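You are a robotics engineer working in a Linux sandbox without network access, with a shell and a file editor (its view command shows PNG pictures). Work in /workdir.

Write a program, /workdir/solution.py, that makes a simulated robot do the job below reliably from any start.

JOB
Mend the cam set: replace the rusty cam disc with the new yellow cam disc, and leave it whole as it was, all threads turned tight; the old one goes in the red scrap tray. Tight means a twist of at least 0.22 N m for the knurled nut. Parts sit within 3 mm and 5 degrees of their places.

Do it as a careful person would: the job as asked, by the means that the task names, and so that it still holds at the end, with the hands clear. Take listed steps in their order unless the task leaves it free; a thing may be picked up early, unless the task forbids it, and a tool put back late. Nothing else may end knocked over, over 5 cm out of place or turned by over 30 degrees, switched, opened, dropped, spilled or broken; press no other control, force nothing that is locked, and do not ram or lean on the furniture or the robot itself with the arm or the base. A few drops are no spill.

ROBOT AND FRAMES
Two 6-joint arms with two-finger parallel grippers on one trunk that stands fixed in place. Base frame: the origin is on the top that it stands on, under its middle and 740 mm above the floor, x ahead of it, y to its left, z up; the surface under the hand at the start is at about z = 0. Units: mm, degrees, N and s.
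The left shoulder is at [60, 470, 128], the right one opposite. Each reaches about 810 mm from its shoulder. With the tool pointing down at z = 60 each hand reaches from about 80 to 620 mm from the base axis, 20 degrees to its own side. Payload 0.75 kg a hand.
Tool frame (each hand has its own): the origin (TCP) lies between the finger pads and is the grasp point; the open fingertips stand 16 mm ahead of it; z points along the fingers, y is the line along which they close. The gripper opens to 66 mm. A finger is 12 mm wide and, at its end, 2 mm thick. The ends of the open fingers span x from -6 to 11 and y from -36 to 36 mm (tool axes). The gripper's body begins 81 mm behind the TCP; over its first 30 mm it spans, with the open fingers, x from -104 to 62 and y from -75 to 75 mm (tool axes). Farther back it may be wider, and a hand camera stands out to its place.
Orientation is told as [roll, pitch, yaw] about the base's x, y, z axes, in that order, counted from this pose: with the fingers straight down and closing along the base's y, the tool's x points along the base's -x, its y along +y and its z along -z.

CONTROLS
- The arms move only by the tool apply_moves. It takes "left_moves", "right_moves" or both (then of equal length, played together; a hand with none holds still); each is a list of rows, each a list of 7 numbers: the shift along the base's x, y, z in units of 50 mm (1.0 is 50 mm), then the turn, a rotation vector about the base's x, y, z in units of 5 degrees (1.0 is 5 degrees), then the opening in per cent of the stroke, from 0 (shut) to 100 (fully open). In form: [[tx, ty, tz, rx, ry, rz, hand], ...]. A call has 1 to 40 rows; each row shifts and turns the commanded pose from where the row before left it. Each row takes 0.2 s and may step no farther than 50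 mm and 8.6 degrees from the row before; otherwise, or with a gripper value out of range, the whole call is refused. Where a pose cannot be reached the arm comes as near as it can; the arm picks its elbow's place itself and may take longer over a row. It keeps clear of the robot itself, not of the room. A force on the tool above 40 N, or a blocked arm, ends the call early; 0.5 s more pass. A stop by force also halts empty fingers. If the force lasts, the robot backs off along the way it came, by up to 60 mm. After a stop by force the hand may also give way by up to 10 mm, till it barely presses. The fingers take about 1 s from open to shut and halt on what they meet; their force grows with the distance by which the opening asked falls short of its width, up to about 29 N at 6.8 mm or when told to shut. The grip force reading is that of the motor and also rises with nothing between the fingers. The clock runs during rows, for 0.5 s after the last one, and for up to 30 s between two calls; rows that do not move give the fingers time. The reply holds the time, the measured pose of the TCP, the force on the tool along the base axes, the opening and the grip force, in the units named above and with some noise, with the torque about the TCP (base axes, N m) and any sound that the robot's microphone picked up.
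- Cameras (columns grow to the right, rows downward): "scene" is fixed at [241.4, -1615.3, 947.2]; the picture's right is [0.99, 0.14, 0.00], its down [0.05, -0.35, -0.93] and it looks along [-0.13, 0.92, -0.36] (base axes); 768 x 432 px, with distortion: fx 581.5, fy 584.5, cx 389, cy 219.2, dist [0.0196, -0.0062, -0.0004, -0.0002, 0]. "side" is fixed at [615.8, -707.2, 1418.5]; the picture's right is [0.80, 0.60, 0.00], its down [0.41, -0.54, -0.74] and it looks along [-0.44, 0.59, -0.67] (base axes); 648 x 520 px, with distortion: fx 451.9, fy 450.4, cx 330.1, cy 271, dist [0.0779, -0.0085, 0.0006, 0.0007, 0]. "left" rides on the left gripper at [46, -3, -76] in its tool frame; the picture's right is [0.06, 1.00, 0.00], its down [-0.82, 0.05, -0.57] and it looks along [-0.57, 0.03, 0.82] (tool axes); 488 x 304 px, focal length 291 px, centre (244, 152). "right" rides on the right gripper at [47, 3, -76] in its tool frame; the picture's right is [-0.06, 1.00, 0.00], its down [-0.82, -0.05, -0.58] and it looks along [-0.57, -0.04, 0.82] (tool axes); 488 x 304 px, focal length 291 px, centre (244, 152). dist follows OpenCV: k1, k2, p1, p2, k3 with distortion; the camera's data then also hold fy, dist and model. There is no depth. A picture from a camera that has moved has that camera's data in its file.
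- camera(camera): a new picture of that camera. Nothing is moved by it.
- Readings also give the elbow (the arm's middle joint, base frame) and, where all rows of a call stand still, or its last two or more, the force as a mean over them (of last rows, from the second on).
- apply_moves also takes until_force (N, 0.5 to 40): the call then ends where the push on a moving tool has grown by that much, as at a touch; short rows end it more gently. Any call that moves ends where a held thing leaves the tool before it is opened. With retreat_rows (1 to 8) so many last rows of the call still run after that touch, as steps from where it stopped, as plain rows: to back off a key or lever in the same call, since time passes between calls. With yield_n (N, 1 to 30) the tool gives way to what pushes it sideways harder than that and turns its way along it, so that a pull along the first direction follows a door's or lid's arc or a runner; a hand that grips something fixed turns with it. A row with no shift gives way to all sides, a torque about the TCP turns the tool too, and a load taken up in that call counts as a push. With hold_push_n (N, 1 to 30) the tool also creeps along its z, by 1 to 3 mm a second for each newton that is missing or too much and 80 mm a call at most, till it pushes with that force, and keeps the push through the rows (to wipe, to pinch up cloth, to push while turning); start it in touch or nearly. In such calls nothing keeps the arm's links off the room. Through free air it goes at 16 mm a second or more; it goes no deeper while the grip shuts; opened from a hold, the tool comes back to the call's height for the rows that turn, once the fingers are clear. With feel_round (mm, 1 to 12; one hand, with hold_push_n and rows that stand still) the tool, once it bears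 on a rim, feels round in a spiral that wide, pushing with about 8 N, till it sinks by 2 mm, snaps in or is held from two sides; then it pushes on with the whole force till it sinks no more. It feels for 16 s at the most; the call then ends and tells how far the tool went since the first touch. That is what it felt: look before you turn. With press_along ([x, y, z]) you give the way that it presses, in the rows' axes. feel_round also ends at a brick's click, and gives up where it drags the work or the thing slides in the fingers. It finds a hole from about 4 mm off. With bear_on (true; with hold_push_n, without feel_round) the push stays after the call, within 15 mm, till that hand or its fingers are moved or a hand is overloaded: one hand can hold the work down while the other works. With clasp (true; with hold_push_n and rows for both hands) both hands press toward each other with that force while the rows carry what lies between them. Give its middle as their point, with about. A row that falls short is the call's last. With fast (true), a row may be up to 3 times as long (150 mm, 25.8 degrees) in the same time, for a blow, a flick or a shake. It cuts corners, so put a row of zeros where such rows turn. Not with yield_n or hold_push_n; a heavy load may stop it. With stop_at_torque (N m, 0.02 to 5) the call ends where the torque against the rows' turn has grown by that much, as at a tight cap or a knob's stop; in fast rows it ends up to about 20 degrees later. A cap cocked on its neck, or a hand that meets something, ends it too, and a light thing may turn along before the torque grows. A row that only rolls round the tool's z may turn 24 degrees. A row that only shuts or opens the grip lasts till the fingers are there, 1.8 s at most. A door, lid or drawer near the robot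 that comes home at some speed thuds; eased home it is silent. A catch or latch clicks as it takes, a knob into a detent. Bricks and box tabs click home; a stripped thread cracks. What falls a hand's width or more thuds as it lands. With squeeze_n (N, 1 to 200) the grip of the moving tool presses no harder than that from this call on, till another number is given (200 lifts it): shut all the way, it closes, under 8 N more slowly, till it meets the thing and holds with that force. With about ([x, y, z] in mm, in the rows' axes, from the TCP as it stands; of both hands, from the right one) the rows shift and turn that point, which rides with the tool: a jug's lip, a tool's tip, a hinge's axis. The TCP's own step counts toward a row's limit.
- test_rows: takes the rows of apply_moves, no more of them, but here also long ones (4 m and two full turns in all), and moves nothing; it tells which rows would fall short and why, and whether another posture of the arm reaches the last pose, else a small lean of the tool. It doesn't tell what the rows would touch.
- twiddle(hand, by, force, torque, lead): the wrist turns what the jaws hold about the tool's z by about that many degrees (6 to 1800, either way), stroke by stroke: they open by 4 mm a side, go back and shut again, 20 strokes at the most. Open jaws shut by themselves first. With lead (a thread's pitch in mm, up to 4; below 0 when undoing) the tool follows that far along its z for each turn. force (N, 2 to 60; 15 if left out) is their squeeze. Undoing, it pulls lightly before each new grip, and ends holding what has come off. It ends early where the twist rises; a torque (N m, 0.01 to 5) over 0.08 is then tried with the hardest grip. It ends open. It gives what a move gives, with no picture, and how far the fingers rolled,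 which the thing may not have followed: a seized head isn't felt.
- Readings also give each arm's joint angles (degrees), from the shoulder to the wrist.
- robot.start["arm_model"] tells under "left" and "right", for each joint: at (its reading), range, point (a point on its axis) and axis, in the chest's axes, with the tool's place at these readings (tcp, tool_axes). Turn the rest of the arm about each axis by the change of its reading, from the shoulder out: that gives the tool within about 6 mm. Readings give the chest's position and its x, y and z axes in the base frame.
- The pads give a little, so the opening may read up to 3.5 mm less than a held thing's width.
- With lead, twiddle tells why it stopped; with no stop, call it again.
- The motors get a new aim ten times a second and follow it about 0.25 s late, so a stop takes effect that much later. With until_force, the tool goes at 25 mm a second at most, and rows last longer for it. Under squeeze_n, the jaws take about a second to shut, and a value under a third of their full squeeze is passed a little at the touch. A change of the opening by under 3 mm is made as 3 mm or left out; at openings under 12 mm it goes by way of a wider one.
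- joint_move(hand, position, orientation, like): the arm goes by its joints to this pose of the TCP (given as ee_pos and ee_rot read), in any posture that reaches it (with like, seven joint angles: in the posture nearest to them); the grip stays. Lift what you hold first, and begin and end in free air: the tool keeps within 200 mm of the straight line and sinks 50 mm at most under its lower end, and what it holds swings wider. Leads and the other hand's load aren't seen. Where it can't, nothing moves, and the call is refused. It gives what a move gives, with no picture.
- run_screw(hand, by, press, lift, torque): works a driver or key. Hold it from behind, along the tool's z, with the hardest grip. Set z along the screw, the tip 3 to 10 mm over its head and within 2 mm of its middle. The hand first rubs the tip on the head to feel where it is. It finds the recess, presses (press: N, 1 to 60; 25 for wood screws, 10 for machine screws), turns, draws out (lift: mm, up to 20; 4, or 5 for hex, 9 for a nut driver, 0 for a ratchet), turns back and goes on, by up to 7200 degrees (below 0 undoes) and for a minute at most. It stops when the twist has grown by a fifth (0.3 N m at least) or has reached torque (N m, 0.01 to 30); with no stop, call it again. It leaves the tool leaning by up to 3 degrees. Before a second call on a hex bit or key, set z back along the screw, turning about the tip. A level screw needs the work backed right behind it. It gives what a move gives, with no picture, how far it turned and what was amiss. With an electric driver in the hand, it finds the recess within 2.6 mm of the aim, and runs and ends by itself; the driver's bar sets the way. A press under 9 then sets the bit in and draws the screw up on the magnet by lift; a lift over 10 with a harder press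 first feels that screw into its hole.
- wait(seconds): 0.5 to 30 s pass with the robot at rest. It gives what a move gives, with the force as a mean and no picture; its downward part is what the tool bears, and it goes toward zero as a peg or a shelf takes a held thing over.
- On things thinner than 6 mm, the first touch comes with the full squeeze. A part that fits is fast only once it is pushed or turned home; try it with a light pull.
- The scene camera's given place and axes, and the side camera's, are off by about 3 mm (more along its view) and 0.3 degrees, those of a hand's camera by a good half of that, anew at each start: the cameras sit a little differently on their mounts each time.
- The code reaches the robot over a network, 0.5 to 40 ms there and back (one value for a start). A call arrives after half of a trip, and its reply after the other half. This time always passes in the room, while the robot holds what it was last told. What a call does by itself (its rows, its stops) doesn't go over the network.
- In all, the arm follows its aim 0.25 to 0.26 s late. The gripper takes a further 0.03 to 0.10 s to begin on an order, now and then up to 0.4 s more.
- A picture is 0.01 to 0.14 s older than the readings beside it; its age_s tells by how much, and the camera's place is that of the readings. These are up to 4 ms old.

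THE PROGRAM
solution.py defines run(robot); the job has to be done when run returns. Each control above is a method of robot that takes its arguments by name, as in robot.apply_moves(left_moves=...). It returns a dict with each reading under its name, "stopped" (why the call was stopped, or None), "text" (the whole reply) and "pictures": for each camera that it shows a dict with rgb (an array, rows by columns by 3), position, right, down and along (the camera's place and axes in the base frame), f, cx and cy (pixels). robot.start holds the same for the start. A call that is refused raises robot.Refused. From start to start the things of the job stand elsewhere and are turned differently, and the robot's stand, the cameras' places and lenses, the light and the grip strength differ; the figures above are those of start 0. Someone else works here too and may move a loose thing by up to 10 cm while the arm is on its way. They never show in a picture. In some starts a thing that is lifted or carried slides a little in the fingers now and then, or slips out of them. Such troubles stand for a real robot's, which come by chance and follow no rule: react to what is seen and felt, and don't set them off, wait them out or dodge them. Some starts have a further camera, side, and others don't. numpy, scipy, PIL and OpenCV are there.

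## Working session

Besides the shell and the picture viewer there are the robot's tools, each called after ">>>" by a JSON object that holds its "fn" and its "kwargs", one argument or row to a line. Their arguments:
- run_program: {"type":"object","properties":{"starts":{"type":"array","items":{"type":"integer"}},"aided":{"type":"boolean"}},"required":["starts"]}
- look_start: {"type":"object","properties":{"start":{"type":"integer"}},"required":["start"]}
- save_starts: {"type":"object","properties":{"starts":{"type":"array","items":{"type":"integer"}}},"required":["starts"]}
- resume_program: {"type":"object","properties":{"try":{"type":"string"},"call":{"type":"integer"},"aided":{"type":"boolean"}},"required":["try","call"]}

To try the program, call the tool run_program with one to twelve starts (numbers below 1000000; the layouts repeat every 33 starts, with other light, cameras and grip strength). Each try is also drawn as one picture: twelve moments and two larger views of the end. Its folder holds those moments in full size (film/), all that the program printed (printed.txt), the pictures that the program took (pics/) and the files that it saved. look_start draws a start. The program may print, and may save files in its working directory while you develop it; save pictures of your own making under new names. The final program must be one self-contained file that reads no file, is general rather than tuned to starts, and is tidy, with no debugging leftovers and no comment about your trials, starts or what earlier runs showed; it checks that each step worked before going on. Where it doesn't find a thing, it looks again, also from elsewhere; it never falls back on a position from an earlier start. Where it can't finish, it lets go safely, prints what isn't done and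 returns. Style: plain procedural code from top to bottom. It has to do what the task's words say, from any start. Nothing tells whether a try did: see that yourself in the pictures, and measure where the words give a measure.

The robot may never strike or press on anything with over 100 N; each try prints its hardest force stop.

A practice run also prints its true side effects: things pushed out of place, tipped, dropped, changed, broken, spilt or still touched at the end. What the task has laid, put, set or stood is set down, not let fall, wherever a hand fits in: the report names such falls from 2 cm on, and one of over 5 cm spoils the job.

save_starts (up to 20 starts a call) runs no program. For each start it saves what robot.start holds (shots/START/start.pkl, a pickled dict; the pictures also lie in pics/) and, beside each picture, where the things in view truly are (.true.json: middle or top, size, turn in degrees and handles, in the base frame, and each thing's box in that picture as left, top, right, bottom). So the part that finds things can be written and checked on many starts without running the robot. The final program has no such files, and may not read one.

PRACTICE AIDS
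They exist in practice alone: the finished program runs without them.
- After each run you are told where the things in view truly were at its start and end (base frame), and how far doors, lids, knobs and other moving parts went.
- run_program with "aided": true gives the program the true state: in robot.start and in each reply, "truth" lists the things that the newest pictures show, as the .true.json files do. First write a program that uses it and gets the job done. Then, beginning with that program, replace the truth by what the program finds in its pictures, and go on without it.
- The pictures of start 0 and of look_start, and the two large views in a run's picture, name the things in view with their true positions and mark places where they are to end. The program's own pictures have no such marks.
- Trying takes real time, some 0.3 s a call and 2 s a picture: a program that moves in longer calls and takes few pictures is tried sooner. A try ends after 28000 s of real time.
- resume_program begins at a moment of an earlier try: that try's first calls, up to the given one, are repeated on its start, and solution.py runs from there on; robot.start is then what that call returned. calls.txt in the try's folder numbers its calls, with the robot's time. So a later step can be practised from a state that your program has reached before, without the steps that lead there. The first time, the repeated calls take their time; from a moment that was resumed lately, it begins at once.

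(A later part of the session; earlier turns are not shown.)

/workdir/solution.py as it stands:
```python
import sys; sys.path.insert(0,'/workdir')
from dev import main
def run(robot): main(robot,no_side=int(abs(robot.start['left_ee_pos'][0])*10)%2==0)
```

>>> {"fn": "run_program", "kwargs": {
  "starts": [100,103,105,106,108,110,114,115,116,117,118,129]
}}

```text
start 100: the program ran to its end; ended at 633 s after 478 calls; force stops 0; side effects: none; picture: runs/028_start100/film.png
truly, at the start (base frame, mm): blue cam disc middle [144.0, -120.0, 34.0], turned 91.0 degrees; cam spacer middle [150.0, -115.0, 43.0], turned 91.0 degrees; yellow cam disc middle [153.0, -249.0, 4.0], turned 37.0 degrees; cam spacer middle [150.0, -115.0, 61.0], turned 91.0 degrees; green cam disc middle [150.0, -115.0, 70.0], turned 91.0 degrees; red cam disc middle [154.0, -112.0, 88.0], turned 91.0 degrees; thrust collar middle [150.0, -115.0, 96.0], turned 91.0 degrees; knurled nut middle [150.0, -115.0, 107.0], turned 91.0 degrees; rusty cam disc middle [149.0, -108.0, 52.0], turned 91.0 degrees; scrap top [136.0, 155.0, 4.0], turned 91.0 degrees
truly, at the end (base frame, mm): blue cam disc middle [144.0, -120.0, 34.0], turned 91.0 degrees; cam spacer middle [149.0, -115.0, 43.0], turned 91.0 degrees; yellow cam disc middle [149.0, -108.0, 52.0], turned 93.0 degrees; green cam disc middle [150.0, -115.0, 70.0], turned 93.0 degrees; red cam disc middle [153.0, -111.0, 88.0], turned 92.0 degrees; thrust collar middle [149.0, -115.0, 96.0], turned 90.0 degrees; knurled nut middle [150.0, -115.0, 107.0], turned 88.0 degrees; rusty cam disc middle [133.0, 147.0, 8.0], turned 178.0 degrees; scrap top [136.0, 155.0, 4.0], turned 91.0 degrees
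== END ok True False calls 478 t 632.9 pics 56 real 1346

start 103: the program ran to its end; ended at 603 s after 442 calls; force stops 0; side effects: none; picture: runs/028_start103/film.png
truly, at the start (base frame, mm): blue cam disc middle [102.0, -131.0, 34.0], turned 92.0 degrees; yellow cam disc middle [112.0, -281.0, 4.0], turned 40.0 degrees; green cam disc middle [107.0, -125.0, 70.0], turned 92.0 degrees; red cam disc middle [111.0, -122.0, 88.0], turned 92.0 degrees; thrust collar middle [107.0, -125.0, 96.0], turned 92.0 degrees; knurled nut middle [107.0, -125.0, 107.0], turned 92.0 degrees; rusty cam disc middle [107.0, -119.0, 52.0], turned 92.0 degrees; scrap top [89.0, 144.0, 4.0], turned 92.0 degrees
truly, at the end (base frame, mm): blue cam disc middle [102.0, -131.0, 34.0], turned 92.0 degrees; yellow cam disc middle [107.0, -119.0, 52.0], turned 94.0 degrees; green cam disc middle [107.0, -125.0, 70.0], turned 93.0 degrees; red cam disc middle [111.0, -123.0, 88.0], turned 92.0 degrees; thrust collar middle [107.0, -126.0, 96.0], turned 92.0 degrees; knurled nut middle [107.0, -125.0, 107.0], turned -10.0 degrees; rusty cam disc middle [80.0, 134.0, 8.0], turned -180.0 degrees; scrap top [89.0, 144.0, 4.0], turned 92.0 degrees
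== END ok True True calls 442 t 602.8 pics 49 real 1249

start 105: the program ran to its end; ended at 582 s after 413 calls; force stops 0; side effects: none; picture: runs/028_start105/film.png
truly, at the start (base frame, mm): blue cam disc middle [99.0, -104.0, 34.0], turned 84.0 degrees; yellow cam disc middle [125.0, -220.0, 4.0], turned -92.0 degrees; green cam disc middle [105.0, -99.0, 70.0], turned 84.0 degrees; red cam disc middle [110.0, -97.0, 88.0], turned 84.0 degrees; thrust collar middle [105.0, -99.0, 96.0], turned 84.0 degrees; knurled nut middle [105.0, -99.0, 107.0], turned 84.0 degrees; rusty cam disc middle [106.0, -93.0, 52.0], turned 84.0 degrees; scrap top [124.0, 170.0, 4.0], turned 84.0 degrees
truly, at the end (base frame, mm): blue cam disc middle [99.0, -104.0, 34.0], turned 84.0 degrees; yellow cam disc middle [106.0, -92.0, 52.0], turned 85.0 degrees; green cam disc middle [105.0, -99.0, 70.0], turned 84.0 degrees; red cam disc middle [109.0, -97.0, 88.0], turned 83.0 degrees; thrust collar middle [105.0, -99.0, 96.0], turned 83.0 degrees; knurled nut middle [105.0, -99.0, 107.0], turned 119.0 degrees; rusty cam disc middle [118.0, 159.0, 8.0], turned 173.0 degrees; scrap top [124.0, 169.0, 4.0], turned 84.0 degrees
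== END ok True False calls 413 t 581.9 pics 49 real 1214

start 106: the program ran to its end; ended at 575 s after 415 calls; force stops 0; side effects: none; picture: runs/028_start106/film.png
truly, at the start (base frame, mm): blue cam disc middle [91.0, -113.0, 34.0], turned 86.0 degrees; cam spacer middle [97.0, -108.0, 43.0], turned 86.0 degrees; yellow cam disc middle [9.0, -267.0, 4.0], turned 123.0 degrees; green cam disc middle [97.0, -108.0, 70.0], turned 86.0 degrees; red cam disc middle [101.0, -106.0, 88.0], turned 86.0 degrees; thrust collar middle [97.0, -108.0, 96.0], turned 86.0 degrees; knurled nut middle [97.0, -108.0, 107.0], turned 86.0 degrees; rusty cam disc middle [98.0, -102.0, 52.0], turned 86.0 degrees; scrap top [105.0, 162.0, 4.0], turned 86.0 degrees
truly, at the end (base frame, mm): blue cam disc middle [91.0, -113.0, 34.0], turned 86.0 degrees; cam spacer middle [97.0, -108.0, 43.0], turned 86.0 degrees; yellow cam disc middle [98.0, -102.0, 52.0], turned 87.0 degrees; green cam disc middle [97.0, -109.0, 70.0], turned 86.0 degrees; red cam disc middle [101.0, -106.0, 88.0], turned 86.0 degrees; thrust collar middle [97.0, -109.0, 96.0], turned 88.0 degrees; knurled nut middle [97.0, -108.0, 107.0], turned 72.0 degrees; rusty cam disc middle [97.0, 155.0, 8.0], turned 174.0 degrees; scrap top [105.0, 162.0, 4.0], turned 86.0 degrees
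== END ok True True calls 415 t 574.7 pics 49 real 1199

start 108: the program ran to its end; ended at 587 s after 419 calls; force stops 0; side effects: none; picture: runs/028_start108/film.png
truly, at the start (base frame, mm): blue cam disc middle [61.0, -117.0, 34.0], turned 86.0 degrees; cam spacer middle [67.0, -112.0, 43.0], turned 86.0 degrees; yellow cam disc middle [2.0, -267.0, 4.0], turned 169.0 degrees; green cam disc middle [67.0, -112.0, 70.0], turned 86.0 degrees; red cam disc middle [71.0, -109.0, 88.0], turned 86.0 degrees; thrust collar middle [67.0, -112.0, 96.0], turned 86.0 degrees; knurled nut middle [67.0, -112.0, 107.0], turned 86.0 degrees; rusty cam disc middle [68.0, -105.0, 52.0], turned 86.0 degrees; scrap top [75.0, 158.0, 4.0], turned 86.0 degrees
truly, at the end (base frame, mm): blue cam disc middle [61.0, -117.0, 34.0], turned 86.0 degrees; cam spacer middle [67.0, -112.0, 43.0], turned 86.0 degrees; yellow cam disc middle [68.0, -105.0, 52.0], turned 86.0 degrees; green cam disc middle [67.0, -112.0, 70.0], turned 86.0 degrees; red cam disc middle [72.0, -110.0, 88.0], turned 86.0 degrees; thrust collar middle [67.0, -112.0, 96.0], turned 86.0 degrees; knurled nut middle [67.0, -112.0, 107.0], turned -78.0 degrees; rusty cam disc middle [66.0, 152.0, 8.0], turned 174.0 degrees; scrap top [75.0, 158.0, 4.0], turned 86.0 degrees
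== END ok True True calls 419 t 587.2 pics 49 real 1224

start 110: the program ran to its end; ended at 583 s after 435 calls; force stops 0; side effects: none; picture: runs/028_start110/film.png
truly, at the start (base frame, mm): blue cam disc middle [98.0, -105.0, 34.0], turned 92.0 degrees; yellow cam disc middle [193.0, -252.0, 4.0], turned 51.0 degrees; green cam disc middle [104.0, -99.0, 70.0], turned 92.0 degrees; red cam disc middle [107.0, -96.0, 88.0], turned 92.0 degrees; knurled nut middle [104.0, -99.0, 107.0], turned 92.0 degrees; rusty cam disc middle [103.0, -93.0, 52.0], turned 92.0 degrees; scrap top [85.0, 171.0, 4.0], turned 92.0 degrees
truly, at the end (base frame, mm): blue cam disc middle [98.0, -105.0, 34.0], turned 92.0 degrees; yellow cam disc middle [103.0, -93.0, 52.0], turned 93.0 degrees; green cam disc middle [104.0, -99.0, 70.0], turned 93.0 degrees; red cam disc middle [107.0, -96.0, 88.0], turned 92.0 degrees; knurled nut middle [104.0, -99.0, 107.0], turned 58.0 degrees; rusty cam disc middle [77.0, 164.0, 8.0], turned -179.0 degrees; scrap top [85.0, 171.0, 4.0], turned 92.0 degrees
== END ok True False calls 435 t 583.1 pics 51 real 1240

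start 114: the program ran to its end; ended at 598 s after 437 calls; force stops 0; side effects: none; picture: runs/028_start114/film.png
truly, at the start (base frame, mm): blue cam disc middle [106.0, -125.0, 34.0], turned 84.0 degrees; yellow cam disc middle [16.0, -172.0, 4.0], turned 6.0 degrees; green cam disc middle [112.0, -121.0, 70.0], turned 84.0 degrees; red cam disc middle [117.0, -118.0, 88.0], turned 84.0 degrees; thrust collar middle [112.0, -121.0, 96.0], turned 84.0 degrees; knurled nut middle [112.0, -121.0, 107.0], turned 84.0 degrees; rusty cam disc middle [113.0, -114.0, 52.0], turned 84.0 degrees; scrap top [132.0, 149.0, 4.0], turned 84.0 degrees
truly, at the end (base frame, mm): blue cam disc middle [106.0, -125.0, 34.0], turned 84.0 degrees; yellow cam disc middle [113.0, -114.0, 52.0], turned 83.0 degrees; green cam disc middle [112.0, -121.0, 70.0], turned 83.0 degrees; red cam disc middle [117.0, -118.0, 88.0], turned 82.0 degrees; thrust collar middle [112.0, -121.0, 96.0], turned 83.0 degrees; knurled nut middle [112.0, -121.0, 107.0], turned 133.0 degrees; rusty cam disc middle [122.0, 147.0, 8.0], turned 175.0 degrees; scrap top [132.0, 147.0, 4.0], turned 84.0 degrees
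== END ok True False calls 437 t 598.5 pics 50 real 1254

start 115: the program ran to its end; ended at 605 s after 452 calls; force stops 0; side effects: none; picture: runs/028_start115/film.png
truly, at the start (base frame, mm): blue cam disc middle [84.0, -76.0, 34.0], turned 85.0 degrees; cam spacer middle [90.0, -71.0, 43.0], turned 85.0 degrees; yellow cam disc middle [166.0, -253.0, 4.0], turned -1.0 degrees; cam spacer middle [90.0, -71.0, 61.0], turned 85.0 degrees; green cam disc middle [90.0, -71.0, 70.0], turned 85.0 degrees; cam spacer middle [90.0, -71.0, 79.0], turned 85.0 degrees; red cam disc middle [94.0, -68.0, 88.0], turned 85.0 degrees; thrust collar middle [90.0, -71.0, 96.0], turned 85.0 degrees; knurled nut middle [90.0, -71.0, 107.0], turned 85.0 degrees; rusty cam disc middle [91.0, -64.0, 52.0], turned 85.0 degrees; scrap top [103.0, 199.0, 4.0], turned 85.0 degrees
truly, at the end (base frame, mm): blue cam disc middle [84.0, -76.0, 34.0], turned 85.0 degrees; cam spacer middle [90.0, -71.0, 43.0], turned 85.0 degrees; yellow cam disc middle [91.0, -65.0, 52.0], turned 86.0 degrees; cam spacer middle [90.0, -71.0, 61.0], turned 84.0 degrees; green cam disc middle [90.0, -71.0, 70.0], turned 85.0 degrees; cam spacer middle [90.0, -71.0, 79.0], turned 86.0 degrees; red cam disc middle [94.0, -69.0, 88.0], turned 85.0 degrees; thrust collar middle [90.0, -71.0, 96.0], turned 88.0 degrees; knurled nut middle [90.0, -71.0, 107.0], turned -163.0 degrees; rusty cam disc middle [96.0, 192.0, 8.0], turned 178.0 degrees; scrap top [103.0, 199.0, 4.0], turned 85.0 degrees
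thrust collar: stopped in row 3 (right hand): the held thing left the tool; the commanded pose is now the measured one
== END ok True False calls 452 t 604.9 pics 52 real 1252

start 116: the program ran to its end; ended at 625 s after 449 calls; force stops 0; side effects: none; picture: runs/028_start116/film.png
truly, at the start (base frame, mm): blue cam disc middle [103.0, -87.0, 34.0], turned 94.0 degrees; cam spacer middle [108.0, -81.0, 43.0], turned 94.0 degrees; yellow cam disc middle [143.0, -257.0, 4.0], turned -56.0 degrees; cam spacer middle [108.0, -81.0, 61.0], turned 94.0 degrees; green cam disc middle [108.0, -81.0, 70.0], turned 94.0 degrees; red cam disc middle [112.0, -78.0, 88.0], turned 94.0 degrees; thrust collar middle [108.0, -81.0, 96.0], turned 94.0 degrees; knurled nut middle [108.0, -81.0, 107.0], turned 94.0 degrees; rusty cam disc middle [107.0, -74.0, 52.0], turned 94.0 degrees; scrap top [81.0, 188.0, 4.0], turned 94.0 degrees
truly, at the end (base frame, mm): blue cam disc middle [103.0, -87.0, 34.0], turned 94.0 degrees; cam spacer middle [108.0, -81.0, 43.0], turned 93.0 degrees; yellow cam disc middle [107.0, -75.0, 52.0], turned 94.0 degrees; cam spacer middle [108.0, -81.0, 61.0], turned 92.0 degrees; green cam disc middle [108.0, -81.0, 70.0], turned 94.0 degrees; red cam disc middle [112.0, -78.0, 88.0], turned 93.0 degrees; thrust collar middle [108.0, -81.0, 96.0], turned 90.0 degrees; knurled nut middle [108.0, -81.0, 107.0], turned 115.0 degrees; rusty cam disc middle [74.0, 179.0, 8.0], turned -175.0 degrees; scrap top [81.0, 188.0, 4.0], turned 94.0 degrees
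== END ok True True calls 449 t 624.8 pics 49 real 1292

start 117: the program ran to its end; ended at 655 s after 494 calls; force stops 0; side effects: none; picture: runs/028_start117/film.png
truly, at the start (base frame, mm): blue cam disc middle [98.0, -105.0, 34.0], turned 88.0 degrees; cam spacer middle [103.0, -100.0, 43.0], turned 88.0 degrees; yellow cam disc middle [198.0, -267.0, 4.0], turned -93.0 degrees; green cam disc middle [103.0, -100.0, 70.0], turned 88.0 degrees; red cam disc middle [107.0, -97.0, 88.0], turned 88.0 degrees; thrust collar middle [103.0, -100.0, 96.0], turned 88.0 degrees; knurled nut middle [103.0, -100.0, 107.0], turned 88.0 degrees; rusty cam disc middle [104.0, -93.0, 52.0], turned 88.0 degrees; scrap top [103.0, 171.0, 4.0], turned 88.0 degrees
truly, at the end (base frame, mm): blue cam disc middle [98.0, -105.0, 34.0], turned 88.0 degrees; cam spacer middle [103.0, -100.0, 43.0], turned 88.0 degrees; yellow cam disc middle [103.0, -93.0, 52.0], turned 90.0 degrees; green cam disc middle [103.0, -100.0, 70.0], turned 88.0 degrees; red cam disc middle [107.0, -97.0, 88.0], turned 88.0 degrees; thrust collar middle [103.0, -100.0, 96.0], turned 89.0 degrees; knurled nut middle [103.0, -100.0, 107.0], turned 3.0 degrees; rusty cam disc middle [97.0, 166.0, 8.0], turned 179.0 degrees; scrap top [103.0, 171.0, 4.0], turned 88.0 degrees
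lower spacer: stopped in row 4 (right hand): the held thing left the tool; the commanded pose is now the measured one
thrust collar: stopped in row 3 (right hand): the held thing left the tool; the commanded pose is now the measured one
rusty cam disc: stopped in row 1 (right hand): the held thing left the tool; the commanded pose is now the measured one
== END ok True False calls 494 t 655.3 pics 62 real 1332

start 118: the program ran to its end; ended at 608 s after 434 calls; force stops 0; side effects: none; picture: runs/028_start118/film.png
truly, at the start (base frame, mm): blue cam disc middle [137.0, 0.0, 34.0], turned 50.0 degrees; cam spacer middle [145.0, 0.0, 43.0], turned 50.0 degrees; yellow cam disc middle [196.0, -217.0, 4.0], turned -109.0 degrees; green cam disc middle [145.0, 0.0, 70.0], turned 50.0 degrees; red cam disc middle [150.0, 0.0, 88.0], turned 50.0 degrees; thrust collar middle [145.0, 0.0, 96.0], turned 50.0 degrees; knurled nut middle [145.0, 0.0, 107.0], turned 50.0 degrees; rusty cam disc middle [149.0, 5.0, 52.0], turned 50.0 degrees; scrap top [312.0, 212.0, 4.0], turned 50.0 degrees; red scrap tray middle [312.0, 212.0, 15.0], turned 50.0 degrees
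truly, at the end (base frame, mm): blue cam disc middle [137.0, 0.0, 34.0], turned 50.0 degrees; cam spacer middle [145.0, 0.0, 43.0], turned 50.0 degrees; yellow cam disc middle [149.0, 5.0, 52.0], turned 51.0 degrees; green cam disc middle [145.0, 0.0, 70.0], turned 50.0 degrees; red cam disc middle [150.0, 0.0, 88.0], turned 49.0 degrees; thrust collar middle [145.0, 0.0, 96.0], turned 49.0 degrees; knurled nut middle [145.0, 0.0, 107.0], turned -62.0 degrees; rusty cam disc middle [319.0, 211.0, 8.0], turned -43.0 degrees; scrap top [312.0, 212.0, 4.0], turned 50.0 degrees; red scrap tray middle [312.0, 212.0, 15.0], turned 50.0 degrees
== END ok True False calls 434 t 607.5 pics 50 real 1261

start 129: the program ran to its end; ended at 652 s after 469 calls; force stops 0; side effects: none; picture: runs/028_start129/film.png
truly, at the start (base frame, mm): blue cam disc middle [316.0, -63.0, 34.0], turned 136.0 degrees; cam spacer middle [316.0, -55.0, 43.0], turned 136.0 degrees; yellow cam disc middle [432.0, -87.0, 4.0], turned -53.0 degrees; cam spacer middle [316.0, -55.0, 61.0], turned 136.0 degrees; green cam disc middle [316.0, -55.0, 70.0], turned 136.0 degrees; red cam disc middle [317.0, -50.0, 88.0], turned 136.0 degrees; thrust collar middle [316.0, -55.0, 96.0], turned 136.0 degrees; knurled nut middle [316.0, -55.0, 107.0], turned 136.0 degrees; rusty cam disc middle [311.0, -51.0, 52.0], turned 136.0 degrees; scrap top [116.0, 126.0, 4.0], turned 136.0 degrees; leaflet middle [163.0, -237.0, 133.0], turned 137.0 degrees; red scrap tray middle [116.0, 126.0, 15.0], turned 136.0 degrees
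truly, at the end (base frame, mm): blue cam disc middle [316.0, -63.0, 34.0], turned 136.0 degrees; cam spacer middle [316.0, -55.0, 43.0], turned 136.0 degrees; yellow cam disc middle [311.0, -50.0, 52.0], turned 136.0 degrees; cam spacer middle [316.0, -55.0, 61.0], turned 138.0 degrees; green cam disc middle [316.0, -55.0, 70.0], turned 136.0 degrees; red cam disc middle [317.0, -50.0, 88.0], turned 136.0 degrees; thrust collar middle [316.0, -55.0, 96.0], turned 135.0 degrees; knurled nut middle [316.0, -55.0, 107.0], turned 75.0 degrees; rusty cam disc middle [117.0, 124.0, 8.0], turned 48.0 degrees; scrap top [116.0, 126.0, 4.0], turned 136.0 degrees; leaflet middle [163.0, -237.0, 133.0], turned 137.0 degrees
knurled nut: stopped in row 6 (right hand): the held thing left the tool; the commanded pose is now the measured one
== END ok True True calls 469 t 651.9 pics 54 real 1428
```

```bash
cd /workdir && cat build.py && cat head.txt && python build.py && wc -l solution.py
```

```text
import re,sys
mods=['core','parts','room','motion','survey','handle','job']
head=open('head.txt').read()
body=[]
for m in mods:
    s=open(m+'.py').read()
    s=re.sub(r'^from (%s) import \*\n+'%'|'.join(mods),'',s,flags=re.M)
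    body.append(s.rstrip('\n')+'\n')
open(sys.argv[1] if sys.argv[1:] else 'solution.py','w').write(head+'\n\n'.join(body))
"""Replaces the rusty disc of the cam set with the yellow one and puts the old disc in the scrap tray."""
1525 solution.py
```

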